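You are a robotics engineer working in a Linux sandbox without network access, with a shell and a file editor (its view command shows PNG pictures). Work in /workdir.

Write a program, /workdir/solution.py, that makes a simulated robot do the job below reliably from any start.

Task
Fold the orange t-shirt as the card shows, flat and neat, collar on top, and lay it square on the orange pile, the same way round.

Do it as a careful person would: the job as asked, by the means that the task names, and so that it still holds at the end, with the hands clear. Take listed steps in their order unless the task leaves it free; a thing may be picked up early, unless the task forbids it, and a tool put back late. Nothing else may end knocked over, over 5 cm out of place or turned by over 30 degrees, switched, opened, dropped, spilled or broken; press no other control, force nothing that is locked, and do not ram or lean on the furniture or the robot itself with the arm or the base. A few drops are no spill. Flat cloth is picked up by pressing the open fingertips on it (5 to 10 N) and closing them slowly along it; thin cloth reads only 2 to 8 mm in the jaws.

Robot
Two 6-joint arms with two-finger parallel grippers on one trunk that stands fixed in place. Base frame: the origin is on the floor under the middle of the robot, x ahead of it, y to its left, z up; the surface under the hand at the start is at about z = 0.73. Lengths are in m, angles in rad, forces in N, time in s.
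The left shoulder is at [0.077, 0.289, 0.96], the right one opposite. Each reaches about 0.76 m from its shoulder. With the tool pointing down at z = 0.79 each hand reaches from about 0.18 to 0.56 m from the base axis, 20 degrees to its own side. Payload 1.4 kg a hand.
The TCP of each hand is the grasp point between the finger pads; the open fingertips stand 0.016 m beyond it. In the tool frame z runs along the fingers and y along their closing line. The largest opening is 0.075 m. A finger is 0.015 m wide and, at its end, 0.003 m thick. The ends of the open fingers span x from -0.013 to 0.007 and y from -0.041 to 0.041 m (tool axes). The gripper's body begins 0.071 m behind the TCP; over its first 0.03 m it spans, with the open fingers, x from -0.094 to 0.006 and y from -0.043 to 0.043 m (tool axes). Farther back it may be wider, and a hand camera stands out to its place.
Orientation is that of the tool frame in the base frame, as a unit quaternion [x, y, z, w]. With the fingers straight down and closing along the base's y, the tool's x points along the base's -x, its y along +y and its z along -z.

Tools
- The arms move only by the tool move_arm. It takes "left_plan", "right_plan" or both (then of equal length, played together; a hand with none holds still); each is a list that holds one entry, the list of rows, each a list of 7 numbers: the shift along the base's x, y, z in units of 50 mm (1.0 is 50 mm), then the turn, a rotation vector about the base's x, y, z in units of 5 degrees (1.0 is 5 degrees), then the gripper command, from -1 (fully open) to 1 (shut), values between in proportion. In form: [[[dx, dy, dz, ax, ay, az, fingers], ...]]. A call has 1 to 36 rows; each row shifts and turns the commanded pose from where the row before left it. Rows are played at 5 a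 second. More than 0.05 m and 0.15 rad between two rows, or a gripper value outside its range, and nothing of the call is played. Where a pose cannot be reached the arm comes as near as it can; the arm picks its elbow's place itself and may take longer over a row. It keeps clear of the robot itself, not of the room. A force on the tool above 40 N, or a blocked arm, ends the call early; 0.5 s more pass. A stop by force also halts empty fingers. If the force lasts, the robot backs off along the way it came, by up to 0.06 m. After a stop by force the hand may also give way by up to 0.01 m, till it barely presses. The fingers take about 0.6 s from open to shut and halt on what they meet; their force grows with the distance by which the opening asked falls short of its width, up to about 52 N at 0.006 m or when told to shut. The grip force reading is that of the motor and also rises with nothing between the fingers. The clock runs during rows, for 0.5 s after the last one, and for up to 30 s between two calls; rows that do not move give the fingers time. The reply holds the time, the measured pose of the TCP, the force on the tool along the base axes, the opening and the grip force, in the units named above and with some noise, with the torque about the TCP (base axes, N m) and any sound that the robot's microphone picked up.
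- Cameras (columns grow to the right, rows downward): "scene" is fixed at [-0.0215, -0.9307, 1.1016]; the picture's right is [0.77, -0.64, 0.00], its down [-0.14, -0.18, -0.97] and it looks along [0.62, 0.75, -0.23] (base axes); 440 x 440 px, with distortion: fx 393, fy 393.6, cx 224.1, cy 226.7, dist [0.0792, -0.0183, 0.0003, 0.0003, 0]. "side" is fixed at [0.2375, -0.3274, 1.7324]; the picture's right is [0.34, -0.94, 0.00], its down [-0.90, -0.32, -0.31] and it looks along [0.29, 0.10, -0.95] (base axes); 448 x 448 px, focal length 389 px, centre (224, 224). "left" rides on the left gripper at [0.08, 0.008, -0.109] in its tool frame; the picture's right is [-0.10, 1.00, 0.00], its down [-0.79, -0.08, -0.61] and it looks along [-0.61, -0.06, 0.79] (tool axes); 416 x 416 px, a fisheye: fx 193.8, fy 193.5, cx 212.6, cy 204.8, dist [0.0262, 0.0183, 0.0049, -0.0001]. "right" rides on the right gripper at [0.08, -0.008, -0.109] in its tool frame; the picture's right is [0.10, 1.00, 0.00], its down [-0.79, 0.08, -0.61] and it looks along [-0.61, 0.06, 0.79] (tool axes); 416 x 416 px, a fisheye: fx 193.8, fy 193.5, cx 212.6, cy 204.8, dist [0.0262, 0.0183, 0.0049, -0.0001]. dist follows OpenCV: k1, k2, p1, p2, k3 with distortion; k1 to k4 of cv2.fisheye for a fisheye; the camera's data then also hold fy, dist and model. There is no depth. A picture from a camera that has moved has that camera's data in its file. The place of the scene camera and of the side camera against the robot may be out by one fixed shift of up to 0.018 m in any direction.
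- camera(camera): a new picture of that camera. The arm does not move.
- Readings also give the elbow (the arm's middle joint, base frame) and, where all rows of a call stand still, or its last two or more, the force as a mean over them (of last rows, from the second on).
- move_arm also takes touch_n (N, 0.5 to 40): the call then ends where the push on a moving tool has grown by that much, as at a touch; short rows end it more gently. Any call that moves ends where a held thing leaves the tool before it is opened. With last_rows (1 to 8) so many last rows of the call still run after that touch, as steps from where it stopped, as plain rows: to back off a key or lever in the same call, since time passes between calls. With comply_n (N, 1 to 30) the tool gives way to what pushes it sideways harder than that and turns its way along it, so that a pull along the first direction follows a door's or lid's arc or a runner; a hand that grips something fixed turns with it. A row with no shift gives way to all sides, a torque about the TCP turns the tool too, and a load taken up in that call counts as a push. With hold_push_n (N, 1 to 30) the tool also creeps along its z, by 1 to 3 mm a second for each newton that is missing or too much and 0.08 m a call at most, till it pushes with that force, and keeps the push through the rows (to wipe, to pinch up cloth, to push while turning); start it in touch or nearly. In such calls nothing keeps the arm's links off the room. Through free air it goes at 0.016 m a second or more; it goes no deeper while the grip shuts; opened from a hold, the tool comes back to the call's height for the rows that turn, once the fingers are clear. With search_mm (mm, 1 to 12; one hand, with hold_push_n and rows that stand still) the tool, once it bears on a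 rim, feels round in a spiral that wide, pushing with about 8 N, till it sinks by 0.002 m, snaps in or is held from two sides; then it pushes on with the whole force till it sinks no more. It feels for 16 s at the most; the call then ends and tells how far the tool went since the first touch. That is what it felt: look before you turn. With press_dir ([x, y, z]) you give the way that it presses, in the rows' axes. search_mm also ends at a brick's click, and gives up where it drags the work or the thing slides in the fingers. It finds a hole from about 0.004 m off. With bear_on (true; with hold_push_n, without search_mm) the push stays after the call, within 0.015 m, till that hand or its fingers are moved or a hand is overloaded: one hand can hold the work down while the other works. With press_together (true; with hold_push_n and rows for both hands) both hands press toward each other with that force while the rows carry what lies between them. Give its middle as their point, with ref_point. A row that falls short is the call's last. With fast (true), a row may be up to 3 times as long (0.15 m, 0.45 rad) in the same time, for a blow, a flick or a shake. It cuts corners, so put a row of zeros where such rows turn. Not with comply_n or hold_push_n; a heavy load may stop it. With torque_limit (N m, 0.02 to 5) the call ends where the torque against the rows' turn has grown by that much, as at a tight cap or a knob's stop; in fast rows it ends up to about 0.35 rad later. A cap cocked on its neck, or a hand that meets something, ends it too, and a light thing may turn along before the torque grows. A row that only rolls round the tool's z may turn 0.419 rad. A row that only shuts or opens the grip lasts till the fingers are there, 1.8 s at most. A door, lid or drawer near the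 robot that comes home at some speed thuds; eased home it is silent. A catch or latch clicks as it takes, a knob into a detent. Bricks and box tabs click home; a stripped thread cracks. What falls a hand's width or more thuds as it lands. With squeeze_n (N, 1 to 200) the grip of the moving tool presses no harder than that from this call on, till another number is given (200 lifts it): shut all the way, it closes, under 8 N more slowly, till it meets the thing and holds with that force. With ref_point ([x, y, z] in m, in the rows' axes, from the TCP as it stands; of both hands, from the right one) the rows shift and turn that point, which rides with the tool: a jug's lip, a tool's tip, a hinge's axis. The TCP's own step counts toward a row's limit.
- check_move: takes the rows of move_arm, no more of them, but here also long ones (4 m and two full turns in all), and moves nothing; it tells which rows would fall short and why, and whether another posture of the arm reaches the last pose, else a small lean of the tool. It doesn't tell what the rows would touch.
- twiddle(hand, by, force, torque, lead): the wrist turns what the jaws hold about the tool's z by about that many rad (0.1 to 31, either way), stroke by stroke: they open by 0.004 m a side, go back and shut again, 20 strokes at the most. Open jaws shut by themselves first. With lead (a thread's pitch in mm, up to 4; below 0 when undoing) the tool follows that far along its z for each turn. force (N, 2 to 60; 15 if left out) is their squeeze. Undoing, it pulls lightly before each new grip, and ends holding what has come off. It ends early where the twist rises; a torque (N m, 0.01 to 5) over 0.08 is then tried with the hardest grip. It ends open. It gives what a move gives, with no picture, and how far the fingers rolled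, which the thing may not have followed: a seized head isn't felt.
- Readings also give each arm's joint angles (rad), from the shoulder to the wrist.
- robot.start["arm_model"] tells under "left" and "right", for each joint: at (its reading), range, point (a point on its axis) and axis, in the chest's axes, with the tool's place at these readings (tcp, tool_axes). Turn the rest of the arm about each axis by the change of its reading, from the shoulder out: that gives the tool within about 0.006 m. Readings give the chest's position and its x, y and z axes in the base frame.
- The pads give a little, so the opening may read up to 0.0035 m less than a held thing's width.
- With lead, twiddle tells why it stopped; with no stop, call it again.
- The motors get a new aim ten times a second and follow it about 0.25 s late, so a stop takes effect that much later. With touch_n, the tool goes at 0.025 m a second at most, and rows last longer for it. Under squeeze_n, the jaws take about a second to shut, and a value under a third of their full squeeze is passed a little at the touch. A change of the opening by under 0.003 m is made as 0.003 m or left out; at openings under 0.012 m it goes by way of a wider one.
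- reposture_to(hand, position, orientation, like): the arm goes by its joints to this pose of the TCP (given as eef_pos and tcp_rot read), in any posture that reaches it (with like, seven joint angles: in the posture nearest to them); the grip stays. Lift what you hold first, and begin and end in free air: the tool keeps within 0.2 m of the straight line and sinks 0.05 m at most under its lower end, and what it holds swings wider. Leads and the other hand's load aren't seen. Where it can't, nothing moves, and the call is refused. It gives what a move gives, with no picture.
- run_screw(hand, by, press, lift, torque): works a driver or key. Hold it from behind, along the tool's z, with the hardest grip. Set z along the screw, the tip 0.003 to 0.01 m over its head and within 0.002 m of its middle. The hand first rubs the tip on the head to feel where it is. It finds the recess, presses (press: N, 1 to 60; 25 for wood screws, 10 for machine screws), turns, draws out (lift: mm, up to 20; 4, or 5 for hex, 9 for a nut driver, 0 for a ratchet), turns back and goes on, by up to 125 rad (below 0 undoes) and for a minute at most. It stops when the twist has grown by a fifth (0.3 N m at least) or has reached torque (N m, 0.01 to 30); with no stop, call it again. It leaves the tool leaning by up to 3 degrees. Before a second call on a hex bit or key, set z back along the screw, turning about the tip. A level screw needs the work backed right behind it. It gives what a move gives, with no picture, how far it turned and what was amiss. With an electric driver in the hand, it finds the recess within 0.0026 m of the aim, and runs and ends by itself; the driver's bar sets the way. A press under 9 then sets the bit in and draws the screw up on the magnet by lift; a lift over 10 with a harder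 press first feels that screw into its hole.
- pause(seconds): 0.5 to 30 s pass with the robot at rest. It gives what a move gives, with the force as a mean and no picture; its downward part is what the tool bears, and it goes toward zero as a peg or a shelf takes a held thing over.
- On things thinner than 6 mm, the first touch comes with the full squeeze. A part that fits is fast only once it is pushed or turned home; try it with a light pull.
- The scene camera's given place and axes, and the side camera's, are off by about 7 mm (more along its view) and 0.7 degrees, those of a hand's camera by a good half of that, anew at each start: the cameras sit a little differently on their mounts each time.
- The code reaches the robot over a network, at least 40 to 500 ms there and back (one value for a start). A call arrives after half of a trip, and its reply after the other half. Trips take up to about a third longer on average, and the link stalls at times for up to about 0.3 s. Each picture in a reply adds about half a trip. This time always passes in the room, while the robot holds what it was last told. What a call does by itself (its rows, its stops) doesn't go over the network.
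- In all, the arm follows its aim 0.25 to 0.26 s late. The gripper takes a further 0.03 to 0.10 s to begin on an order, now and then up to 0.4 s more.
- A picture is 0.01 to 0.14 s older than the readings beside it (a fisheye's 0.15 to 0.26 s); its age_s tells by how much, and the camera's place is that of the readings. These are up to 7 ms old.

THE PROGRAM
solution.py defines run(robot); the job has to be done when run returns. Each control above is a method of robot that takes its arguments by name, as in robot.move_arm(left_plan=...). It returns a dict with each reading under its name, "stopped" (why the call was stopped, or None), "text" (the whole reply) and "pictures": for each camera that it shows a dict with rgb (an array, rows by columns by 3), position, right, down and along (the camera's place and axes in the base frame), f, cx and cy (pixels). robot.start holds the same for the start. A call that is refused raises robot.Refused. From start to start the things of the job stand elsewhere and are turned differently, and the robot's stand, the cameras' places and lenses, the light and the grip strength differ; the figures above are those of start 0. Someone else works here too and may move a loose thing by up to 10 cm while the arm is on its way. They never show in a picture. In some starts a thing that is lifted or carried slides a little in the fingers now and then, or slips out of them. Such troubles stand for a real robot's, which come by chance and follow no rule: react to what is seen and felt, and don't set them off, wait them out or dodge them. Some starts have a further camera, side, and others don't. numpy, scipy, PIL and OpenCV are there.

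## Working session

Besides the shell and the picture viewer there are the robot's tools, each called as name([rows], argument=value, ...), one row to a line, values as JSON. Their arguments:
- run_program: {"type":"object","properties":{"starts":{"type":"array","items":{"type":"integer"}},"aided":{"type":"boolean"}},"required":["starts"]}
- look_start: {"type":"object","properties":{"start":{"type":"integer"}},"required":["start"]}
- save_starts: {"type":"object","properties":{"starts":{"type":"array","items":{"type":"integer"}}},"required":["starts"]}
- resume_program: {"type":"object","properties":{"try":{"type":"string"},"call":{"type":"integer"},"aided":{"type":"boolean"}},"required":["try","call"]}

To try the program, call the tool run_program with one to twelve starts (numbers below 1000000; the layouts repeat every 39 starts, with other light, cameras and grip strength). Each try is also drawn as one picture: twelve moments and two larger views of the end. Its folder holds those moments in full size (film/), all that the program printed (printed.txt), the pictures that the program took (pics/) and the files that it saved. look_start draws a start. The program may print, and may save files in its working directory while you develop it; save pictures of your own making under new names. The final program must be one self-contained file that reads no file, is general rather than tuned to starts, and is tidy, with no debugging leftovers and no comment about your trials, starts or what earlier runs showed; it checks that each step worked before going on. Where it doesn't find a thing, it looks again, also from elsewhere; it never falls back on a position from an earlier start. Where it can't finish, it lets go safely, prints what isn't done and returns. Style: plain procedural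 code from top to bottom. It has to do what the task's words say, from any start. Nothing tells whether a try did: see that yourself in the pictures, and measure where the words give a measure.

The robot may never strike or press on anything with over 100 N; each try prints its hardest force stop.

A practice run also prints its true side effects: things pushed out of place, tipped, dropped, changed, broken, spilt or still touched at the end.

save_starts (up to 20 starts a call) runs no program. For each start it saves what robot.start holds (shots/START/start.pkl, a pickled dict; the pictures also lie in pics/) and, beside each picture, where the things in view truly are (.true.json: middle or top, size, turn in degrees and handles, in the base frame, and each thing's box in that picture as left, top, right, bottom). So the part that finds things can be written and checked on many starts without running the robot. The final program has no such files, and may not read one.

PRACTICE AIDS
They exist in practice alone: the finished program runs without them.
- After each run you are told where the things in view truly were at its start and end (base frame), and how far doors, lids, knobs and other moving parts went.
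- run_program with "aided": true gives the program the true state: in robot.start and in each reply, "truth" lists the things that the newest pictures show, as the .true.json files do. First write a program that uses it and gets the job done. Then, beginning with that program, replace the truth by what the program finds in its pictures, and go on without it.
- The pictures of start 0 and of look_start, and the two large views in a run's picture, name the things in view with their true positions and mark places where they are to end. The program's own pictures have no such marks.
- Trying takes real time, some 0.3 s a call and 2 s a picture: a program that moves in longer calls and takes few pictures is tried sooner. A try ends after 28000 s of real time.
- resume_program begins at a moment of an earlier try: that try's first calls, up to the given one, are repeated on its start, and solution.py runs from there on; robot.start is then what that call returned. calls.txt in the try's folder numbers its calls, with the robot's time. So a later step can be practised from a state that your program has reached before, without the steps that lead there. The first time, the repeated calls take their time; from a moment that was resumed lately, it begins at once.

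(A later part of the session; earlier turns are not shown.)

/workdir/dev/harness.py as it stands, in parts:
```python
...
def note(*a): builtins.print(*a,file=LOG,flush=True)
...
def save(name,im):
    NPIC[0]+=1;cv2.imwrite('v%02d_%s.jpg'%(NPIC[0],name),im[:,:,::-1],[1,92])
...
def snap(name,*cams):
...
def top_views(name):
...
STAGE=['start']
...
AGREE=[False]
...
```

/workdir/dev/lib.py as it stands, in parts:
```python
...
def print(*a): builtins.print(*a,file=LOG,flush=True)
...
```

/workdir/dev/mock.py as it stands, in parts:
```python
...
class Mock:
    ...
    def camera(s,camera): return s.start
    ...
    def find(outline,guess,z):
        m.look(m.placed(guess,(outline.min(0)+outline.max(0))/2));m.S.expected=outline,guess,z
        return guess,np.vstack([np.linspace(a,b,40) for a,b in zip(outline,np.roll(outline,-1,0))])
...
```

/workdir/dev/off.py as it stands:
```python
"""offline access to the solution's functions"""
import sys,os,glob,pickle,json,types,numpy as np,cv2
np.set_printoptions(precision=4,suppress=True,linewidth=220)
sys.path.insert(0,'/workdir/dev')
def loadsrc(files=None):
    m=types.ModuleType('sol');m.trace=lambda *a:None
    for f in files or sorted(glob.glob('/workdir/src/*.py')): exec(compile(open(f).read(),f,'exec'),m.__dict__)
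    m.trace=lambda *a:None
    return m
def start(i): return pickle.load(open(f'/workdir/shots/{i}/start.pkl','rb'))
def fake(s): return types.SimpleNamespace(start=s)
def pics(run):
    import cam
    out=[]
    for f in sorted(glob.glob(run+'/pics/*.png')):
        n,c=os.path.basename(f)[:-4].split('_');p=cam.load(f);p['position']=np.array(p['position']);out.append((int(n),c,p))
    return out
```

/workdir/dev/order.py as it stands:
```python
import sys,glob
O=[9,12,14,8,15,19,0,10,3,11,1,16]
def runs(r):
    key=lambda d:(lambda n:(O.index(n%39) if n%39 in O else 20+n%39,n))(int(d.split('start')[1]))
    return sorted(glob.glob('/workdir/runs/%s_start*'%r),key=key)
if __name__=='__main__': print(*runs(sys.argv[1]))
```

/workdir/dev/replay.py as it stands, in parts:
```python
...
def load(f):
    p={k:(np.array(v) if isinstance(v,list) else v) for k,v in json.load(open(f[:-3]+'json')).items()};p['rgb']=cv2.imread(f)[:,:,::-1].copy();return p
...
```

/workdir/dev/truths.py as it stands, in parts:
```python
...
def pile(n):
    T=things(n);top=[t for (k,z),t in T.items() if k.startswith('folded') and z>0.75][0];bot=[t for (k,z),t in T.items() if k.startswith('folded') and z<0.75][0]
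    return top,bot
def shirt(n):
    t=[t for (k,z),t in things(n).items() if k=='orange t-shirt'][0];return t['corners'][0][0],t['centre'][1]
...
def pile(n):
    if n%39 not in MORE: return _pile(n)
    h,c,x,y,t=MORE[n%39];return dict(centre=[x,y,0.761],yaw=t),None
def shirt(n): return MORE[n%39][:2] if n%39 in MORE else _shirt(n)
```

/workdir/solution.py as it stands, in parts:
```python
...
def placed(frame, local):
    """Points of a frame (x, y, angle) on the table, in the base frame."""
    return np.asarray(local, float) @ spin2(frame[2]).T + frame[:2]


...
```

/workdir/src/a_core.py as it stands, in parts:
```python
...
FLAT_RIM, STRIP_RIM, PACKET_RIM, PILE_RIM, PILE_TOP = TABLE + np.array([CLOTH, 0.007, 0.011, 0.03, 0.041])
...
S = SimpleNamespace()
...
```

```bash
cd /workdir; cat src/c_job.py
```

```text
# ---------------------------------------------------------------- the steps
# A step takes the shirt's frame, its rim in that frame and the number of tries so far, and returns where it should lie.

def turn_sideways(frame, rim, tries):
    """Slide the flat shirt a quarter turn, so that its hem lies at the left hand and its collar at the right."""
    y = placed(frame, MIDDLE)[1]
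    stops = [(0.47, y + 0.085, -0.47), (0.475, y + 0.09, -1.1), (0.475, min(y + 0.095, 0.18), -1.64)]
    spots = {'left': ((0.11, 0.14), tool(0)), 'right': ((0.39, -0.15), tool(90))}
    return slide(frame, MIDDLE, stops, spots, FLAT_RIM)


def turn_face_down(frame, rim, tries):
    """Lift the shirt by the line of its first side fold and lay it away from the robot: face down, that side in."""
    v = -HALF_WIDTH - 0.008
    ends = {'left': crossing(edge(rim, (0, -0.16), (0, 0), 0.02), [(0, v), (1, v)])[0] + 0.012,
            'right': crossing(edge(rim, (0.486, -0.078), (0.451, -0.169), 0.02), [(0, v), (1, v)])[0] - 0.014}
    pinch({hand: (point(frame, ends[hand] + 0.004 * tries * s, v, FLAT_RIM), facing(hand))
           for hand, s in SIDE.items()}, 0.04 + 0.004 * tries)
    (x, y), half = grip_span()

    def carry(*ways):
        return {hand: [((x, y + s * (half + 0.003), z), tool(-90 * s, tilt), 0, 0) for x, z, tilt in ways]
                for hand, s in SIDE.items()}

    move(carry((x, 0.79, 0), (x, 0.93, 8), (0.3, 1.05, 25), (0.255, 1.085, 30),
               *[(0.247 + 0.002 * k, 1.1 + 0.008 * k, 32) for k in range(6)]), speed=0.18, rest=5)
    check_hold()
    move(carry((0.305, 1.112, 30), (0.375, 1.067, 26), (0.45, 1.005, 22), (0.51, 0.945, 19), (0.555, 0.895, 19),
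               (0.593, 0.86, 23), (0.623, 0.82, 27), (0.647, 0.787, 31), (0.666, 0.761, 35), (0.675, 0.75, 36)),
         speed=0.7)
    move({hand: [(S.goal[hand][0] + z * UP, None, 0.03, 0) for z in (0.0005, 0.001, 0.0015, 0.002, 0.07)]
          for hand in HANDS}, speed=0.18)
    return frame_at((0.69 - HALF_WIDTH, y - 0.013), -np.pi / 2, MIDDLE)


def fold_second_side(frame, rim, tries):
    """Take the near side by its hem corner and its sleeve's tip, and fold it in to leave the card's width."""
    far = edge(rim, (0.04, HALF_WIDTH), (0.42, HALF_WIDTH))
    corner = crossing(edge(rim, (0.02, -0.182), (0.26, -0.182), 0.04), edge(rim, (0, -0.16), (0, 0.08)))
    neck = edge(rim, (NECK, -0.03), (NECK, 0.03), 0.025)[:, 0].mean()
    cuff = rim[near((0.37, -0.27), 0.07)(rim)]
    if len(cuff) < 3:
        raise Again('the sleeve was not found')
    out = cuff @ [0.236, -0.972]
    tip = cuff[out > out.max() - 0.003].mean(0)
    opening, onward = 0.034 + 0.004 * tries, direction(frame, 0, 1)
    places = {'left': corner + [0.013, 0], 'right': tip + [-0.005, 0.002]}
    hold = {hand: facing(hand, 0, np.degrees(frame[2]) + 90) for hand in HANDS}
    pinch({hand: (point(frame, u, v + opening / 2 + 0.003 * tries, FLAT_RIM), hold[hand])
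           for hand, (u, v) in places.items()}, opening)
    ways = {}
    curl = np.clip([neck - 0.101, -0.279] - tip, [-0.015, -0.008], [0.015, 0.008])
    for hand, spread, tilt, top in (('left', 0, 25, 0.747), ('right', curl, 37, 0.753)):
        held = local_to(frame, where(hand)[0][:2])
        u, v = held + spread
        fold = beside(far, held[0]) - 2 * HALF_WIDTH - 0.002
        radius = fold - v - opening / 2
        arc = ((-0.6, -0.004, 0.42, 0.742, 0), (0, 0.004, 0.92, 0.74, 0.2), (0.55, -0.002, 0.5, 0.75, 0.6),
               (1, -0.014, 0, top + 0.006, 1), (1, -0.012, 0, top, 1))
        ways[hand] = [(point(frame, held[0], held[1] + 0.004, 0.754), None, 0, 0)]
        ways[hand] += [(point(frame, u, fold + a * radius + b, z + k * radius), tilted(hold[hand], t * tilt, onward))
                       for a, b, k, z, t in arc]
    move(ways, speed=0.14, rest=1)
    check_hold()
    let_go(onward, 0.05, 0.045)
    return frame


def strip_sides(rim):
    """The two long edges of the shirt with its sides in, which have to be about the card's width apart."""
    left, right = (edge(rim, (0.02, s * HALF_WIDTH), (0.44, s * HALF_WIDTH)) for s in (1, -1))
    if abs((left - right)[:, 1].mean() - 2 * HALF_WIDTH) > 0.035:
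        raise Again('the sides are not folded in to the right width')
    return left, right


def turn_collar_away(frame, rim, tries):
    """Slide the shirt a quarter turn back, so that its hem lies near the robot."""
    strip_sides(rim)
    y = placed(frame, MIDDLE)[1]
    lane = np.clip(y - 0.105, -0.02, 0.06)
    stops = [(0.49, (y + lane) / 2 + 0.01, -np.pi / 4), (0.485, lane, 0.12)]
    spots = {'left': ((0.07, 0), tool(-90)), 'right': ((0.42, -0.06), tool(0))}
    return slide(frame, MIDDLE, stops, spots, TABLE + 2 * CLOTH, 20)


def far_hold(tip):
    """The most upright orientation in which the left hand reaches a place over the pile with the packet."""
    options = sorted((lean + yaw / 2, lean, yaw) for lean in range(42, 81, 3) for yaw in (10, 20, 30))
    return max((facing('left', lean, np.degrees(S.pile[2]) + yaw) for _, lean, yaw in options),
               key=lambda R: min(room('left', tip, R), 0.02))


def left_reaches(u, v, z):
    tip = point(S.pile, u, v, z)
    return room('left', tip, far_hold(tip)) > 0.003


def look_at_pile():
    return look_right([(S.pile[:2] + [0.06, 0], 0), (S.pile[:2] + [0, -0.06], -90)])


def draw_pile_nearer(shirt):
    """Where the left hand cannot reach the pile's far left corner, draw that corner a little toward it."""
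    home, corner = S.pile, (0.07, GRIP + 0.006)
    for _ in range(3):
        spare = PILE_SHIFT - np.linalg.norm(S.pile[:2] - home[:2])
        if left_reaches(*corner, LAY_HEIGHT) or spare < 0.005 or abs(S.pile[2] - home[2]) > PILE_TURN:
            return
        start = placed(S.pile, corner)
        end = start + min(0.028, spare + 0.004) * unit(S.base['left'][:2] - start)
        move({'right': [raised('right', 0.87), (at_height(start, 0.87), tool(-45), 0)]})
        slide(S.pile, corner, [(*end, S.pile[2])], {'right': (corner, tool(-45))}, PILE_TOP)
        S.pile = find_pile(look_at_pile(), shirt, 0.2)


def left_grip():
    """How far from the packet's middle line the left hand has to hold it to reach the pile's far end."""
    return next((v for v in np.arange(GRIP, 0.086, 0.002) if left_reaches(HALF_LENGTH - PLEAT, v, LAY_HEIGHT)), 0.086)


def fold_hem_up(frame, rim, tries):
    """Take the hem by its corners and lay it, in a taut arc, on the shoulders."""
    left, right = strip_sides(rim)
    hem = edge(rim, (0, -0.08), (0, 0.08))
    corners = {'left': crossing(left, hem), 'right': crossing(right, hem)}
    fold = edge(rim, (NECK, -0.03), (NECK, 0.03), 0.02)[:, 0].mean() - FOLD_TO_NECK
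    slant = np.clip((corners['left'][0] - corners['right'][0]) / 2, -0.002, 0.007)
    opening, onward = 0.032 + 0.005 * tries, direction(frame, 1, 0)
    hold = {hand: facing(hand, 33, np.degrees(frame[2])) for hand in HANDS}
    pinch({hand: (point(frame, *corners[hand] + [opening / 2 - 0.002 + 0.003 * tries, -0.012 * s], TABLE + 2 * CLOTH),
                  hold[hand]) for hand, s in SIDE.items()}, opening, 6)
    held = {hand: local_to(frame, where(hand)[0][:2]) for hand in HANDS}
    half = min((corners['left'][1] - corners['right'][1]) / 2 - 0.007, grip_span()[1] + 0.008)
    start, middle = (held['left'][1] + held['right'][1]) / 2, (left[1, 1] + right[1, 1]) / 2
    end = start + middle - (corners['left'][1] + corners['right'][1]) / 2 - (left_grip() - GRIP) / 2
    arc = ((-0.93, -0.015, 0.12, 0.745, 0), (-0.5, -0.005, 0.55, 0.74, 0), (-0.05, 0, 1, 0.731, 3),
           (0.1, 0, 1, 0.731, 6), (0.55, 0, 0.55, 0.745, 22), (1, -0.01, 0, 0.773, 45))
    ways = {}
    for hand, s in SIDE.items():
        crease = fold + s * slant
        radius = crease - 0.007 - held[hand][0] - opening / 2
        ways[hand] = [(point(frame, crease + a * radius + b, np.interp(a, [-1, 1], [start, end]) + s * half,
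                             z + k * radius), tilted(hold[hand], tilt, onward), 0, 0) for a, b, k, z, tilt in arc]
    move(ways, speed=0.17, rest=1)
    check_hold()
    let_go(onward, 0.04, 0.035)
    return np.r_[placed(frame, [fold + HALF_LENGTH, middle]), frame[2] - np.pi]


def packet_length(rim):
    """The packet's length from its shoulders to its fold, which has to be about the card's."""
    shoulders, fold = (edge(rim, (s * HALF_LENGTH, -0.08), (s * HALF_LENGTH, 0.08))[:, 0].mean() for s in (-1, 1))
    if abs(fold - shoulders - 2 * HALF_LENGTH) > 0.025:
        raise Again('the hem is not folded up to the right length')
    return fold - shoulders


def pickup():
    """The frame, beside the pile, in which both hands can take the packet by its open end."""
    lane = max(S.pile[1] + 0.31, -0.05)
    return np.array([0.415, lane, np.radians(16 + 70 * lane)])


def turn_round(frame, rim, tries):
    """Slide the packet, pressed along a diagonal, toward its pickup frame; a stroke turns it a quarter at the most."""
    packet_length(rim)
    goal, slack = pickup(), 0.11
    way = np.copysign(1, goal[2] - frame[2])
    first = way * ((way * frame[2] + np.pi / 4 + 1.05) % (np.pi / 2) - 1.05)
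    stroke = way * min(abs(goal[2] - frame[2]) + slack, 0.9 - way * first)
    stops = [(min(frame[0], 0.44), (frame[1] + goal[1]) / 2, frame[2] + stroke / 10), (*goal[:2], frame[2] + stroke)]
    spots = {hand: (spin2(first - frame[2]) @ [0, 0.0935 * s] + [0.007, 0], facing(hand, 29, np.degrees(first) / 2))
             for hand, s in SIDE.items()}
    slide(frame, (0, 0), stops, spots, 0.74, follow=0.5)
    return np.r_[goal[:2], frame[2] + stroke - way * slack]


def packet_hold(hand, heading, lean=40):
    """The left hand leans in, for reach. The right one stands more upright, with its camera inboard."""
    return facing(hand, lean, heading) if hand == 'left' else tool(heading - 90, 16, heading + 90)


def take_packet(frame, rim, pleat, least):
    """Pinch hem and shoulders together, and return the grip.

    That is the packet's length, the cloth gathered in the jaws, how much more of it is in the right ones, how far left
    of the packet's middle line the hands' middle is, and half their distance."""
    heading, inward, length = np.degrees(frame[2]), direction(frame, 1, 0), packet_length(rim)
    middle = np.mean([beside(edge(rim, (-0.085, s * HALF_WIDTH), (0.085, s * HALF_WIDTH)), -0.05) for s in (1, -1)])
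    across, opening = {'left': middle + left_grip(), 'right': middle - GRIP}, min(pleat + 0.008, WIDEST)
    shoulders = rim[(rim[:, 0] < -0.08) & (np.abs(rim[:, 1:] - list(across.values())).min(1) < 0.008), 0]
    if len(shoulders) < 4:
        raise Again("the packet's open end was not found")
    u = np.median(shoulders) + pleat - opening / 2
    move({'right': [(point(frame, u, across['right'], 0.93), packet_hold('right', heading))]})
    pinch({hand: (point(frame, u, across[hand], 0.737), tilted(packet_hold(hand, heading), 6, inward))
           for hand in HANDS}, opening, 5, least)
    between, half = grip_span()
    aside = local_to(frame, between)[1] - middle
    return SimpleNamespace(length=length, pleat=pleat, skew=SKEW, aside=aside + 0.002, half=half + 0.002)


def fold_end():
    """How far the right hand sees the fold end of the laid packet too far to the right, and too far onward."""
    view, local = take('right')[0], grid(-0.19, 0.02, -0.17, 0, 0.001)
    cloth = sample(view, view.cloth, np.dstack([placed(S.pile, local), np.full(local.shape[:2], PILE_TOP + 0.015)]))
    cloth = cv2.morphologyEx((cloth > 0.5).astype(np.uint8), cv2.MORPH_OPEN, np.ones((3, 3)))
    u, v = local[:, 0, 0], local[0, :, 1]
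    side = np.median(v[cloth.argmax(1)][(u > -0.095) & (u < -0.06)])
    fold = np.median(u[cloth.argmax(0)][(v > -0.09) & (v < -0.06)])
    return -PILE[0, 1] - side, fold + 0.125


def way_over_pile(grip):
    """Both hands' poses on the way that lays the hanging packet down, as a function of the share of that way."""
    heading, onward = np.degrees(S.pile[2]), direction(S.pile, 1, 0)
    first = max(LAY_START, (PLATE[0] + 0.007 - S.pile[0] + grip.half * abs(onward[1])) / onward[0])
    pleat = {s: grip.pleat - s * grip.skew / 2 for s in (1, -1)}
    end = {s: (grip.length / 2 - pleat[s] + 0.003, grip.aside + s * grip.half) for s in (1, -1)}
    shift = next((d for d in np.arange(0, 0.01, 0.002) if left_reaches(end[1][0], end[1][1] + d, LAY_HEIGHT)), 0.01)

    def place(s, t):
        (u, v), hang = end[s], PILE_TOP + grip.length - pleat[s] + 0.013
        z = LAY_HEIGHT + (hang - LAY_HEIGHT) * np.interp(t, [0, 0.27, 0.66, 0.88, 1], [1, 0.82, 0.46, 0.2, 0])
        return np.array([first + t * (u - first), v + t * shift, z])

    last = next((t for t in np.arange(1, 0.6, -0.03) if left_reaches(*place(1, t))), 0.6)
    stretched = far_hold(point(S.pile, *place(1, last)))

    def poses(t, higher=0.0, leftward=0.0):
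        left = stretched if t > 0.5 else facing('left', 60, min(heading, 90 * t - 10 - 0.3 * heading))
        right = tilted(packet_hold('right', heading), np.interp(t, [0.66, 1], [0, 8]), onward)
        return {'left': (point(S.pile, *place(1, min(t, last)) + [0, leftward, higher]), left, 0, 0),
                'right': (point(S.pile, *place(-1, t) + [0, leftward, higher]), right, 0, 0)}

    return poses


def lift_packet(heading, grip):
    """Raise the pinched end till the packet hangs, and carry it to above the start of the way over the pile."""
    def carried(at, u, z, lean=40):
        return {hand: (point(at, u, s * grip.half, z), packet_hold(hand, np.degrees(at[2]), lean), 0, 0)
                for hand, s in SIDE.items()}

    way = way_over_pile(grip)
    x, y, z = np.mean([pose[0] for pose in way(0, 0.035).values()], 0)
    start = np.r_[grip_span()[0], heading]
    midway = (start + [x, y, S.pile[2]]) / 2
    move(paths(carried(start, 0.01, 0.8), carried(start, 0.035, 0.88), carried(start, 0.06, 0.95),
               carried(start, 0.05, z, 45), carried(midway, 0.03, z, 50), way(0, 0.035, 0.03), way(0, 0.032, 0.008)),
         speed=0.13)


def lay_packet(grip):
    """Lay the hanging packet down and let go; where its fold end misses the pile's, lift it and lay it anew first."""
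    for attempts_left in (2, 1, 0):
        way = way_over_pile(grip)
        move(paths(way(0, 0.03)), speed=0.08, rest=6)
        settle(HANDS, 0.004, 1)
        check_hold()
        move(paths(*map(way, (0, 0.27, 0.66, 0.88, 1))), speed=0.12, rest=3)
        rightward, onward = fold_end()
        if (rightward < 0.009 and abs(onward) < 0.011) or not attempts_left or not holding():
            break
        move(paths(*map(way, (0.88, 0.66, 0.27, 0)), way(0, 0.03)), speed=0.12)
        grip.pleat += 0.7 * np.clip(onward, -0.03, 0.03)
        grip.skew = np.clip(grip.skew + 0.6 * rightward, -0.02, 0.02)
    let_go(direction(S.pile, 1, 0), 0.05, grip.pleat - 0.01, SWEEP_RISE)


def turn_over_onto_pile(frame, rim, tries):
    """Lift the packet by its open end till it hangs, and lay it on the pile from the near edge on, collar up."""
    for _ in range(3):
        if np.any(np.abs(frame - pickup()) > [0.025, 0.025, 0.11]):
            frame, rim = find(PACKET, turn_round(frame, rim, tries), PACKET_RIM)
    move({'left': [((0.36, 0.25, 0.95), facing('left', 25, np.degrees(frame[2])))]})
    S.pile = find_pile(look_at_pile(), frame[:2], 0.17)
    grip = take_packet(frame, rim, PLEAT + 0.008 * tries, BOTH_HALVES - 0.0008 * tries)
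    lift_packet(frame[2], grip)
    lay_packet(grip)
    move({'left': [(where('left')[0] + [0, 0.1, 0.06], facing('left', 55)), ((0.36, 0.2, 0.97), facing('left', 25))]})
    return S.pile


def stroke_collar():
    """Stroke the top toward the collar with the right hand's open fingers, so that the pinched end lies flat."""
    heading, ways = np.degrees(S.pile[2]), [raised('right', 0.86)]
    for v in (-0.048, 0.048):
        ways += [(point(S.pile, u, v, PILE_TOP + z), tool(heading, 20, heading), 0.048, 0)
                 for u, z in ((-0.01, 0.07), (0, 0.032), (0.05, 0.028), (0.13, 0.025), (0.135, 0.07))]
    move({'right': ways}, speed=0.12)


def pat_flat():
    """Pat three rows across the packet with the right hand's open fingers."""
    for u in (-0.077, -0.01, 0.06):
        ways = [raised('right', 0.86)]
        for v in (0.08, 0.04, 0, -0.04, -0.08):
            ways += [(point(S.pile, u, v, PILE_TOP + z), tool(np.degrees(S.pile[2]) - 90), 0.045, 0)
                     for z in (0.06, 0.02, 0.007, 0.006, 0.02, 0.06)]
        move({'right': ways}, speed=0.15)


def overhang():
    """How far the cloth on the pile is seen to stand out beyond the pile's outline."""
    local = grid(-0.22, 0.22, -0.22, 0.22, 0.004)
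    cloth, seen = plan_view(look_at_pile(), placed(S.pile, local), PILE_TOP + 0.005)
    out = outline_distance(PILE, local.reshape(-1, 2)).reshape(seen.shape)
    mask = cv2.morphologyEx((seen & (cloth > 0.5) | (out < 0)).astype(np.uint8), cv2.MORPH_OPEN, np.ones((3, 3)))
    labels = cv2.connectedComponents(mask)[1]
    return out[labels == labels[out < -0.05][0]].max()


# ---------------------------------------------------------------- the job

def do(step, outline, guess, z):
    """Find the shirt in the shape that the last step should have left, and do the next, up to three times."""
    for tries in range(3):
        guess, rim = find(outline, guess, z)
        try:
            return step(guess, rim, tries)
        except Again as trouble:
            reason = str(trouble)
    raise Failed(reason)


def give_up():
    """Lower what the hands hold, open them and lift them clear."""
    for hand in HANDS:
        S.goal[hand] = (*where(hand), S.opening[hand], 0.0)
    try:
        if any(S.opening[hand] == 0 and width(hand) > HELD for hand in HANDS):
            move({hand: [(np.clip(where(hand)[0], [0.3, -1, 0], [1, 1, 0.83]),)] for hand in HANDS}, speed=0.12)
        move({hand: [(None, None, WIDEST), (None,), (None,), raised(hand, 0.92)] for hand in HANDS}, speed=0.12)
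    except (Failed, S.robot.Refused) as trouble:
        print('The hands could not be lifted clear:', trouble)


def run(robot):
    begin(robot)
    todo = ['face down', 'sides in', 'hem up', 'turned over onto the pile', 'flat and square on the pile']
    try:
        frame, views = survey()
        S.pile = find_pile(views, placed(frame, MIDDLE), 0.27)
        frame = do(turn_sideways, OUTLINE, frame, FLAT_RIM)
        frame = do(turn_face_down, OUTLINE, frame, FLAT_RIM)
        todo.remove('face down')

        frame = do(fold_second_side, ONE_SIDE_IN, frame, FLAT_RIM)
        frame = do(turn_collar_away, STRIP, frame, STRIP_RIM)
        todo.remove('sides in')

        draw_pile_nearer(placed(frame, MIDDLE))
        frame = do(fold_hem_up, STRIP, frame, STRIP_RIM)
        frame = do(turn_round, PACKET, frame, PACKET_RIM)
        todo.remove('hem up')

        frame = do(turn_round, PACKET, frame, PACKET_RIM)
        do(turn_over_onto_pile, PACKET, frame, PACKET_RIM)
        todo.remove('turned over onto the pile')

        stroke_collar()
        pat_flat()
        if overhang() > 0.027:
            raise Failed("the shirt stands out beyond the pile's edges")
    except (Failed, robot.Refused) as trouble:
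        give_up()
        print('Stopped, because %s. Not done: %s.' % (trouble, ', '.join(todo)))
```

```bash
cd /workdir; cat dev/mock.py; echo ------; cat dev/v1.py; echo ------; cat dev/build.sh; echo -----; cat dev/truths.py; ls dev
```

```text
"""dry run of solution.py on an ideal robot: prints the room to limits for each call"""
import sys;sys.path.insert(0,'/workdir/dev')
from off import *
import gap as GAP
from scipy.spatial.transform import Rotation as Rot
class Mock:
    class Refused(Exception): pass
    def __init__(s,m,n):
        s.m=m;s.start=start(n);s.r=dict(s.start);s.aim={h:(np.array(s.r[h+'_eef_pos']),Rot.from_quat(s.r[h+'_tcp_rot']).as_matrix()) for h in m.HANDS};s.n=0
    def move_arm(s,fast=False,**k):
        m=s.m;s.r=dict(s.r,stopped=None,text='');out=[]
        A=dict(s.aim);gm=(9,)
        for i in range(len(list(k.values())[0][0])):
            for h in m.HANDS:
                if h+'_plan' in k: r=k[h+'_plan'][0][i];A[h]=A[h][0]+np.array(r[:3])*.05,m.turn(np.radians(r[3:6])*5)@A[h][1]
            g=GAP.gap(m,A);g=(g[0]-(0.04 if 'fore' in g or 'upper' in g else 0),)+g[1:];gm=min(gm,g)
        if gm[0]<0.02: out.append('GAP %.3f %s %s t=%.0f'%(*gm,s.r['time']))
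        for h in m.HANDS:
            if h+'_plan' not in k: continue
            rows=k[h+'_plan'][0];p,R=s.aim[h];rm=9;cz=9;pl=9
            for r in rows:
                assert np.linalg.norm(r[:3])<=1+2*fast and np.linalg.norm(r[3:6])*5<=8.59*(1+2*fast)
                p=p+np.array(r[:3])*.05;R=m.turn(np.radians(r[3:6])*5)@R;rm=min(rm,m.chain(h,p,R)[2])
                c=p+R@[0.08,0,-0.109];cz=min(cz,c[2])
                if c[2]<0.91: pl=min(pl,c[0])
            s.aim[h]=p,R;s.r[h+'_eef_pos']=p;s.r[h+'_tcp_rot']=Rot.from_matrix(R).as_quat();s.r[h+'_finger_force']=50;s.r[h+'_grip_width']=max(0.0045,(1-rows[-1][6])/2*.075)
            if rm<0.003 or cz<0.765 or pl<0.185: out.append('%s to %s room %.3f camz %.3f camx %.3f'%(h,m.S.goal[h][0],rm,cz,pl))
        s.r['time']+=0.2*len(rows)+0.8;s.n+=1;assert len(rows)<=36
        if out: print('  call',s.n,getattr(m,'STAGE',[''])[0],*out)
        return s.r
    def camera(s,camera): return s.start
    def pause(s,seconds): s.r['time']+=seconds;return s.r
def dry(n):
    os.makedirs('/tmp/dry_start%d'%n,exist_ok=True);os.chdir('/tmp/dry_start%d'%n)
    m=types.ModuleType('sol');exec(compile(open('/workdir/solution.py').read(),'solution.py','exec'),m.__dict__)
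    t=json.load(open(glob.glob('/workdir/shots/%d/pics/*scene.true.json'%(n%39))[0]))['things'];t=[x for x in t if x['name']=='orange t-shirt'][0]
    fr=np.array([t['neck'][0]-0.484,t['neck'][1],0]);m.survey=lambda:(fr,[]);m.DRY=True;import truths;tp=truths.pile(n)[0];pile=np.r_[tp['centre'][:2],np.radians(tp['yaw']+90)]
    m.take=lambda *a:[];m.find_pile=lambda *a:pile;m.agreement=lambda *a:1;m.overhang=lambda:0
    def find(outline,guess,z):
        m.look(m.placed(guess,(outline.min(0)+outline.max(0))/2));m.S.expected=outline,guess,z
        return guess,np.vstack([np.linspace(a,b,40) for a,b in zip(outline,np.roll(outline,-1,0))])
    m.find=find
    r=Mock(m,n%39);print('start',n,fr,pile);m.run(r);print('  time %.0f calls %d'%(r.r['time'],r.n))
if __name__=='__main__':
    for n in sys.argv[1:]: dry(int(n))
------
ORDER=[2,4,5,6,7,13,17,18,10,15,9,14]
_i=ORDER.index(START%39) if START%39 in ORDER else 0


AGREE[0]=True
@wrap
def _stroke_collar(old,*a):
    snap('end0','scene');old(*a);snap('end1','scene')
@wrap
def _overhang(old):
    top_views('end2');return old()
------
#!/bin/bash
# usage: build.sh experiment.py
cd /workdir; cat src/*.py dev/harness.py dev/$1 > solution.py; python3 -c "import ast;ast.parse(open('/workdir/solution.py').read())"
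-----
import json,glob,numpy as np
def things(n):
    best={}
    for g in sorted(glob.glob(f'/workdir/shots/{n%39}/pics/*.true.json')):
        for t in json.load(open(g))['things']:
            best.setdefault((t['name'],round(t['centre'][2],2)),t)
    return best
def pile(n):
    T=things(n);top=[t for (k,z),t in T.items() if k.startswith('folded') and z>0.75][0];bot=[t for (k,z),t in T.items() if k.startswith('folded') and z<0.75][0]
    return top,bot
def shirt(n):
    t=[t for (k,z),t in things(n).items() if k=='orange t-shirt'][0];return t['corners'][0][0],t['centre'][1]
if __name__=='__main__':
    for n in range(20):
        a,b=pile(n);print(n,shirt(n),a['centre'],a['yaw'],a['size'],'| lower',np.round(np.subtract(b['centre'],a['centre']),3)[:2],b['yaw']-a['yaw'])
MORE={20:(0.174,0,0.325,-0.406,-92),21:(0.224,-0.1,0.358,-0.487,-88),22:(0.224,0.1,0.384,-0.299,-81),23:(0.224,-0.1,0.367,-0.486,-98),24:(0.274,0.05,0.403,-0.334,-87),25:(0.174,0.05,0.316,-0.326,-88),26:(0.224,0.05,0.36,-0.355,-95),27:(0.174,0.05,0.332,-0.329,-92),28:(0.224,-0.05,0.393,-0.453,-89),29:(0.174,0,0.312,-0.366,-98),30:(0.174,-0.05,0.302,-0.434,-91),31:(0.174,0,0.33,-0.404,-103)}
_pile,_shirt=pile,shirt
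def pile(n):
    if n%39 not in MORE: return _pile(n)
    h,c,x,y,t=MORE[n%39];return dict(centre=[x,y,0.761],yaw=t),None
def shirt(n): return MORE[n%39][:2] if n%39 in MORE else _shirt(n)
build.sh
cam.py
common.py
dbg.py
drift.py
e1.py
e2.py
e3.py
e4.py
e5.py
e6.py
e7.py
e8.py
e9.py
e_cal.py
edge.py
ends.py
fin.py
fitcam.py
fitjoint.py
fitjoint2.py
gap.py
ghost.py
harness.py
harness_old.py
hem.py
kin.py
lag.py
laidfit.py
lib.py
log.sh
midfit.py
midv.py
mock.py
mock_old.py
off.py
order.py
over.py
pick.py
pilecrop.py
pilefit.py
plen.py
plen2.py
r1.py
rb.py
reach4.py
refit.py
relay.py
replay.py
rv.py
sh.sh
sheet.py
st.py
stack.py
stereo.py
sysid.py
t_cal.py
t_cal2.py
tips.py
tl.py
topv.py
truths.py
turnmap.py
v1.py
v2.py
```

```bash
cd /workdir; cat dev/harness.py; python3 - <<'E'
import re
s=open('dev/mock.py').read()
old=s[s.index("    t=json.load(open(glob.glob('/workdir/shots/%d/pics"):s.index("    def find(outline,guess,z):")]
new='''    import truths;hx,cy=truths.shirt(n);fr=np.array([hx,cy,0]);m.survey=lambda:(fr,[]);m.DRY=True;tp=truths.pile(n)[0];pile=np.r_[tp['centre'][:2],np.radians(tp['yaw']+90)];P=[pile]
    m.take=lambda *a:[];m.find_pile=lambda *a:P[0];m.agreement=lambda *a:1;m.overhang=lambda:0;m.fold_end=lambda:(0,0)
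    old_slide=m.slide
    def slide(frame,middle,stops,spots,z,*a,**k):
        out=old_slide(frame,middle,stops,spots,z,*a,**k)
        if z==m.PILE_TOP:
            a0=m.placed(frame,middle);d=np.array(stops[0][:2])-a0;d*=1-0.006/np.linalg.norm(d);r=a0-frame[:2];c2=0.088**2
            w=(r[0]*d[1]-r[1]*d[0])/(c2+r@r);P[0]=np.r_[frame[:2]+d-w*np.array([-r[1],r[0]]),frame[2]+w];print('  pile ->',P[0],'shift %.3f turn %.1f'%(np.linalg.norm(P[0][:2]-pile[:2]),np.degrees(P[0][2]-pile[2])))
        return out
    m.slide=slide
'''
s=s.replace(old,new).replace("r=Mock(m,n%39)","r=Mock(m,n%39 if n%39<20 else 0)")
open('dev/mock.py','w').write(s)
E
cat src/*.py > solution.py; python3 dev/mock.py 23 21 10 28 16 31 20 2>&1 | cut -c1-170
```

```text
# ---- dev harness
import os,re,time,pickle,builtins
np.set_printoptions(precision=4,suppress=True,linewidth=220)
LOG=open('log.txt','w');T0=time.time();DRY=False
_m=re.search(r'start(\d+)',os.getcwd());START=int(_m.group(1)) if _m else -1
def note(*a): builtins.print(*a,file=LOG,flush=True)
REC=[]
def trace(steps):
    if DRY: return
    REC.append((dict(S.aim),{k:v for k,v in S.now.items() if k not in('pictures','truth')}));pickle.dump(REC,open('rec.pkl','wb'))
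    r=S.now;notes=[l[:200] for l in r['text'].split('\n') if 'reach' in l or 'sound' in l.lower() or 'short' in l]
    note('  t=%.1f w=%.0f'%(r['time'],time.time()-T0),*['%s %s err%s F%s w%.4f g%.0f'%(h[0],where(h)[0],np.round((where(h)[0]-S.goal[h][0])*1e3).astype(int),np.round(r[h+'_force']).astype(int),r[h+'_grip_width'],r[h+'_finger_force']) for h in steps],r['stopped'] or '',*notes)
NPIC=[0]
def save(name,im):
    NPIC[0]+=1;cv2.imwrite('v%02d_%s.jpg'%(NPIC[0],name),im[:,:,::-1],[1,92])
def composite(views,z=TABLE+CLOTH,x=(0.1,0.8),y=(-0.6,0.5),res=0.0015,marks=()):
    xy=grid(x[0],x[1],y[0],y[1],res)[::-1,::-1];P=np.concatenate([xy,np.full(xy.shape[:2]+(1,),z)],-1)
    tot=np.zeros(xy.shape[:2]+(3,));W=np.zeros(xy.shape[:2])
    for v in views:
        d=P-eye(v)[0];w=(1.0001-sample(v,v.hidden.astype(np.float32),P))*(d[...,2]/(d**2).sum(-1))**8
        tot+=w[...,None]*sample(v,v.picture['rgb'],P);W+=w
    im=(tot/W[...,None]).astype(np.uint8).copy();o=im.copy()
    px=lambda p:(int(round((xy[0,0,1]-p[1])/res)),int(round((xy[0,0,0]-p[0])/res)))
    for g in np.arange(-1,1,0.1):
        cv2.line(o,px((g,1)),px((g,-1)),(0,255,255),1);cv2.line(o,px((0,g)),px((1,g)),(0,255,255),1)
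    im=cv2.addWeighted(im,0.8,o,0.2,0)
    for g in np.arange(-1,1,0.1):
        cv2.putText(im,'%.1f'%g,(2,px((g,0))[1]),0,0.4,(0,0,255),1);cv2.putText(im,'%.1f'%g,(px((0,g))[0],12),0,0.4,(0,0,255),1)
    for m in marks:
        m=np.atleast_2d(m)
        if len(m)==1: cv2.circle(im,px(m[0]),3,(0,255,0),1)
        else: cv2.polylines(im,[np.array([px(p) for p in m])],True,(0,0,255),1)
    return im
def snap(name,*cams):
    if DRY: return
    for c in cams[::-1]:
        try: r=S.robot.camera(camera=c)
        except Exception as e: continue
        save(name+'_'+c,r['pictures'][c]['rgb'])
    for t in r.get('truth',[]):
        if t['name']=='orange t-shirt': note('   truth',dict({k:v for k,v in t.items() if k not in('name','box')},snap=name))
        elif t['name'].startswith('folded') and t['centre'][2]>0.75: note('   pile',name,t['centre'],t['yaw'])
def keep_state():
    pickle.dump({k:getattr(S,k) for k in('error','mount','base','middle','pile')},open('state.pkl','wb'))
def top_views(name):
    V=[];pile=S.pile;c=at_height(pile[:2],0.79)
    for d in((-0.06,0.07),(0.07,0.07),(0.07,-0.07),(-0.06,-0.07),(0,0)):
        cam=at_height(placed(pile,d),1.04);a=c-cam;R0=tool(-30,0.7*np.degrees(np.arctan2(np.hypot(*a[:2]),-a[2])),np.degrees(np.arctan2(a[1],a[0])));R=R0
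        for _ in range(2):
            tip=cam-R@(S.mount['right'][0]-TIP);R=reachable('right',tip,R0)
        move({'right':[raised('right',0.87),(tip,R,WIDEST)][len(V)>0:]},rest=3);V+=take('right')
    if not DRY:
        pickle.dump([(v.hand,v.picture) for v in V],open('set_%s.pkl'%name,'wb'));snap(name,'scene');keep_state()
def resume(robot):
    S.robot,S.now,S.expected=robot,robot.start,None
    for k in('error','base','middle'): setattr(S,k,{h:np.array(v) for h,v in STATE[k].items()})
    for k in('mount','aim'): setattr(S,k,{h:tuple(np.array(x) for x in v) for h,v in STATE[k].items()})
    S.opening={h:WIDEST for h in HANDS};S.goal={h:(*where(h),WIDEST,0.0) for h in HANDS};S.pile=np.array(STATE['pile'])
def wrap(f):
    old=globals()[f.__name__.lstrip('_')];globals()[f.__name__.lstrip('_')]=lambda *a,**k:f(old,*a,**k)
STAGE=['start']
@wrap
def _play(old,steps,fast=False):
    try: old(steps,fast)
    finally: trace(steps)
@wrap
def _do(old,step,*a):
    STAGE[0]=step.__name__;note('STEP',step.__name__);keep_state();return old(step,*a)
NAMES=dict(turn_sideways='flat',turn_face_down='turned',fold_second_side='flipped',turn_collar_away='sides',fold_hem_up='strip',turn_round='packet',turn_over_onto_pile='round')
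@wrap
def _spot(old,*a,**k):
    f,c=old(*a,**k);note('  spot',f,'cover %.2f'%c);return f,c
@wrap
def _look(old,c):
    S.seen=old(c);return S.seen
@wrap
def _find(old,outline,guess,z):
    f,rim=old(outline,guess,z);name=NAMES.get(STAGE[0],STAGE[0]);name=('packet' if guess[2]<-2.3 else 'half' if guess[2]<-0.8 else 'round') if len(outline)==4 else name;note('SEE',name,'guess',guess,'found',f)
    c=placed(f,(outline.min(0)+outline.max(0))/2);r=0.33 if len(outline)>4 else 0.2
    save(name,composite(S.seen,z,x=(c[0]-r,c[0]+r),y=(c[1]-r,c[1]+r),res=r/250,marks=[placed(f,outline)]));snap(name,'scene')
    pickle.dump([(v.hand,v.picture) for v in S.seen],open('set_%s.pkl'%name,'wb'))
    return f,rim
@wrap
def _find_pile(old,*a):
    f=old(*a);note('PILE',f);return f
AGREE=[False]
@wrap
def _agreement(old,views,*a):
    x=old(views,*a);note('AGREE',STAGE[0],'%.3f'%x)
    if not DRY: pickle.dump(([(v.hand,v.picture) for v in views],a),open('hover_%s.pkl'%STAGE[0],'wb'))
    return x if AGREE[0] else 1.0
@wrap
def _pinch(old,*a,**k):
    try: old(*a,**k);note('PINCH',STAGE[0],['%.4f'%width(h) for h in HANDS])
    except Again as e: note('AGAIN',STAGE[0],e);raise
@wrap
def _check_hold(old):
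    note('HOLD',STAGE[0],['%.4f'%width(h) for h in HANDS])
    if STAGE[0]=='turn_over_onto_pile':
        snap('carry%d'%MID[0],'scene')
    old()
@wrap
def _let_go(old,*a):
    if STAGE[0]=='turn_over_onto_pile': snap('laid','scene','right')
    old(*a)
@wrap
def _overhang(old):
    x=old();note('OVERHANG %.4f'%x);return x
MID=[0]
FORCE=[None]
@wrap
def _fold_end(old):
    if DRY: MID[0]+=1;return (0.015,0.0) if MID[0]==1 else (0,0)
    global take
    real=take;V=real('right');take=lambda *a:V
    try: x=old()
    finally: take=real
    name='mid%d'%MID[0];MID[0]+=1;note('MID',name,'%.4f %.4f'%x);pickle.dump([(v.hand,v.picture) for v in V+real('left')],open('set_%s.pkl'%name,'wb'));keep_state();snap(name,'scene')
    return x
@wrap
def _begin(old,robot):
    old(robot)
    if DRY: return
    real=robot.move_arm
    class R:
        Refused=robot.Refused;start=robot.start;camera=staticmethod(robot.camera);pause=staticmethod(robot.pause)
        @staticmethod
        def move_arm(**k):
            r=real(**k)
            if r['stopped']: note('STOP',r['time'],r['stopped'][:200])
            return r
    S.robot=R
start 23 [ 0.224 -0.1    0.   ] [ 0.367  -0.486  -0.1396]
  call 32  right to [ 0.661  -0.0592  0.736 ] room 0.018 camz 0.765 camx 0.445
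  pile -> [ 0.3647 -0.4763 -0.0191] shift 0.010 turn 6.9
  pile -> [ 0.3632 -0.4653  0.0975] shift 0.021 turn 13.6
  pile -> [ 0.3625 -0.4568  0.1728] shift 0.030 turn 17.9
  call 74  left to [0.6559 0.0672 0.74  ] room 0.031 camz 0.746 camx 0.646
  call 75  left to [0.3426 0.0012 0.74  ] room 0.020 camz 0.754 camx 0.280
  call 121  GAP 0.004 rail upper t=286
  call 122  GAP 0.008 rail upper t=293
  call 123  GAP 0.009 rail upper t=295
  call 124  GAP 0.002 rail upper t=296
  call 125  left to [ 0.4814 -0.3259  0.854 ] room 0.011 camz 0.756 camx 0.358
  time 354 calls 134
start 21 [ 0.224 -0.1    0.   ] [ 0.358  -0.487   0.0349]
  call 32  right to [ 0.661  -0.0592  0.736 ] room 0.018 camz 0.765 camx 0.445
  pile -> [ 0.357  -0.4751  0.1484] shift 0.012 turn 6.5
  pile -> [ 0.3563 -0.4617  0.2558] shift 0.025 turn 12.7
  call 65  left to [0.6559 0.0672 0.74  ] room 0.031 camz 0.746 camx 0.646
  call 66  left to [0.3426 0.0012 0.74  ] room 0.020 camz 0.754 camx 0.280
  call 112  GAP -0.013 rail upper t=267
  call 113  GAP -0.010 rail upper t=274
  call 114  GAP -0.002 rail upper t=277
  call 115  GAP -0.011 rail upper t=278
  call 116  left to [ 0.464  -0.3214  0.854 ] room 0.018 camz 0.755 camx 0.328
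  time 336 calls 125
start 10 [ 0.224 -0.1    0.   ] [ 0.381  -0.475   0.1396]
  call 32  right to [ 0.661  -0.0592  0.736 ] room 0.018 camz 0.765 camx 0.445
  pile -> [ 0.3799 -0.4621  0.2491] shift 0.013 turn 6.3
  pile -> [ 0.3788 -0.4478  0.3517] shift 0.027 turn 12.2
  call 65  left to [0.6559 0.0672 0.74  ] room 0.031 camz 0.746 camx 0.646
  call 66  left to [0.3426 0.0012 0.74  ] room 0.021 camz 0.754 camx 0.280
  call 112  GAP -0.006 rail upper t=267
  call 113  GAP 0.001 rail upper t=274
  call 114  GAP 0.004 rail upper t=277
  call 115  left to [ 0.4725 -0.2979  0.854 ] room 0.022 camz 0.761 camx 0.327
  time 335 calls 124
start 28 [ 0.224 -0.05   0.   ] [ 0.393  -0.453   0.0175]
  pile -> [ 0.391  -0.4421  0.1343] shift 0.011 turn 6.7
  pile -> [ 0.3894 -0.4298  0.2459] shift 0.023 turn 13.1
  call 65  left to [0.6559 0.0672 0.74  ] room 0.031 camz 0.746 camx 0.646
  call 66  left to [0.3426 0.0012 0.74  ] room 0.020 camz 0.754 camx 0.280
  call 116  left to [ 0.4984 -0.2906  0.854 ] room 0.018 camz 0.765 camx 0.365
  time 335 calls 125
start 16 [ 0.224 -0.05   0.   ] [ 0.37   -0.428  -0.0175]
  call 47  left to [0.6559 0.0672 0.74  ] room 0.031 camz 0.746 camx 0.646
  call 48  left to [0.3426 0.0012 0.74  ] room 0.021 camz 0.754 camx 0.280
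  call 98  left to [ 0.5104 -0.3177  0.854 ] room 0.008 camz 0.751 camx 0.389
  time 293 calls 107
start 31 [0.174 0.    0.   ] [ 0.33   -0.404  -0.2269]
  call 32  right to [ 0.661  -0.0489  0.736 ] room 0.017 camz 0.765 camx 0.440
  call 98  left to [ 0.4903 -0.3253  0.854 ] room 0.017 camz 0.756 camx 0.396
  time 292 calls 107
start 20 [0.174 0.    0.   ] [ 0.325  -0.406  -0.0349]
  call 32  right to [ 0.661  -0.0489  0.736 ] room 0.017 camz 0.765 camx 0.440
  time 291 calls 107
```

```bash
cd /workdir; cat > dev/v1.py <<'E'
AGREE[0]=True
SWEEP_RISE=0.005 if START in (296,294,302,303,283,293) else 0.0
note('VAR rise',SWEEP_RISE)
def piles(name):
    if DRY: return
    r=S.robot.camera(camera='scene');save(name+'_scene',r['pictures']['scene']['rgb'])
    note('   PILES',name,[(t['centre'],t['yaw']) for t in r.get('truth',[]) if t['name'].startswith('folded')])
@wrap
def _slide(old,frame,middle,stops,spots,z,*a,**k):
    if z==PILE_TOP: STAGE[0]='draw';piles('before')
    out=old(frame,middle,stops,spots,z,*a,**k)
    if z==PILE_TOP: piles('after')
    return out
@wrap
def _stroke_collar(old,*a):
    snap('end0','scene');old(*a);snap('end1','scene')
@wrap
def _overhang(old):
    top_views('end2');piles('end');return old()
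E
dev/build.sh v1.py; python3 dev/mock.py 23 2>&1 | tail -3; cat dev/log.sh
```

```text
  call 124 turn_over_onto_pile GAP 0.002 rail upper t=296
  call 125 turn_over_onto_pile left to [ 0.4814 -0.3259  0.854 ] room 0.011 camz 0.756 camx 0.358
  time 354 calls 134
#!/bin/bash
cd /workdir; for d in $(python3 dev/order.py $1); do echo -n "${d#*start}: "; grep -hE "^(MID|AGAIN|OVERHANG|STOP)|^(PINCH|HOLD) turn_over" $d/log.txt | sed "s/turn_over_onto_pile//; s/the commanded.*//; s/[]'[]//g" | cut -c1-90| tr '\n' ';'; cat $d/printed.txt | head -c 200; echo; done
```

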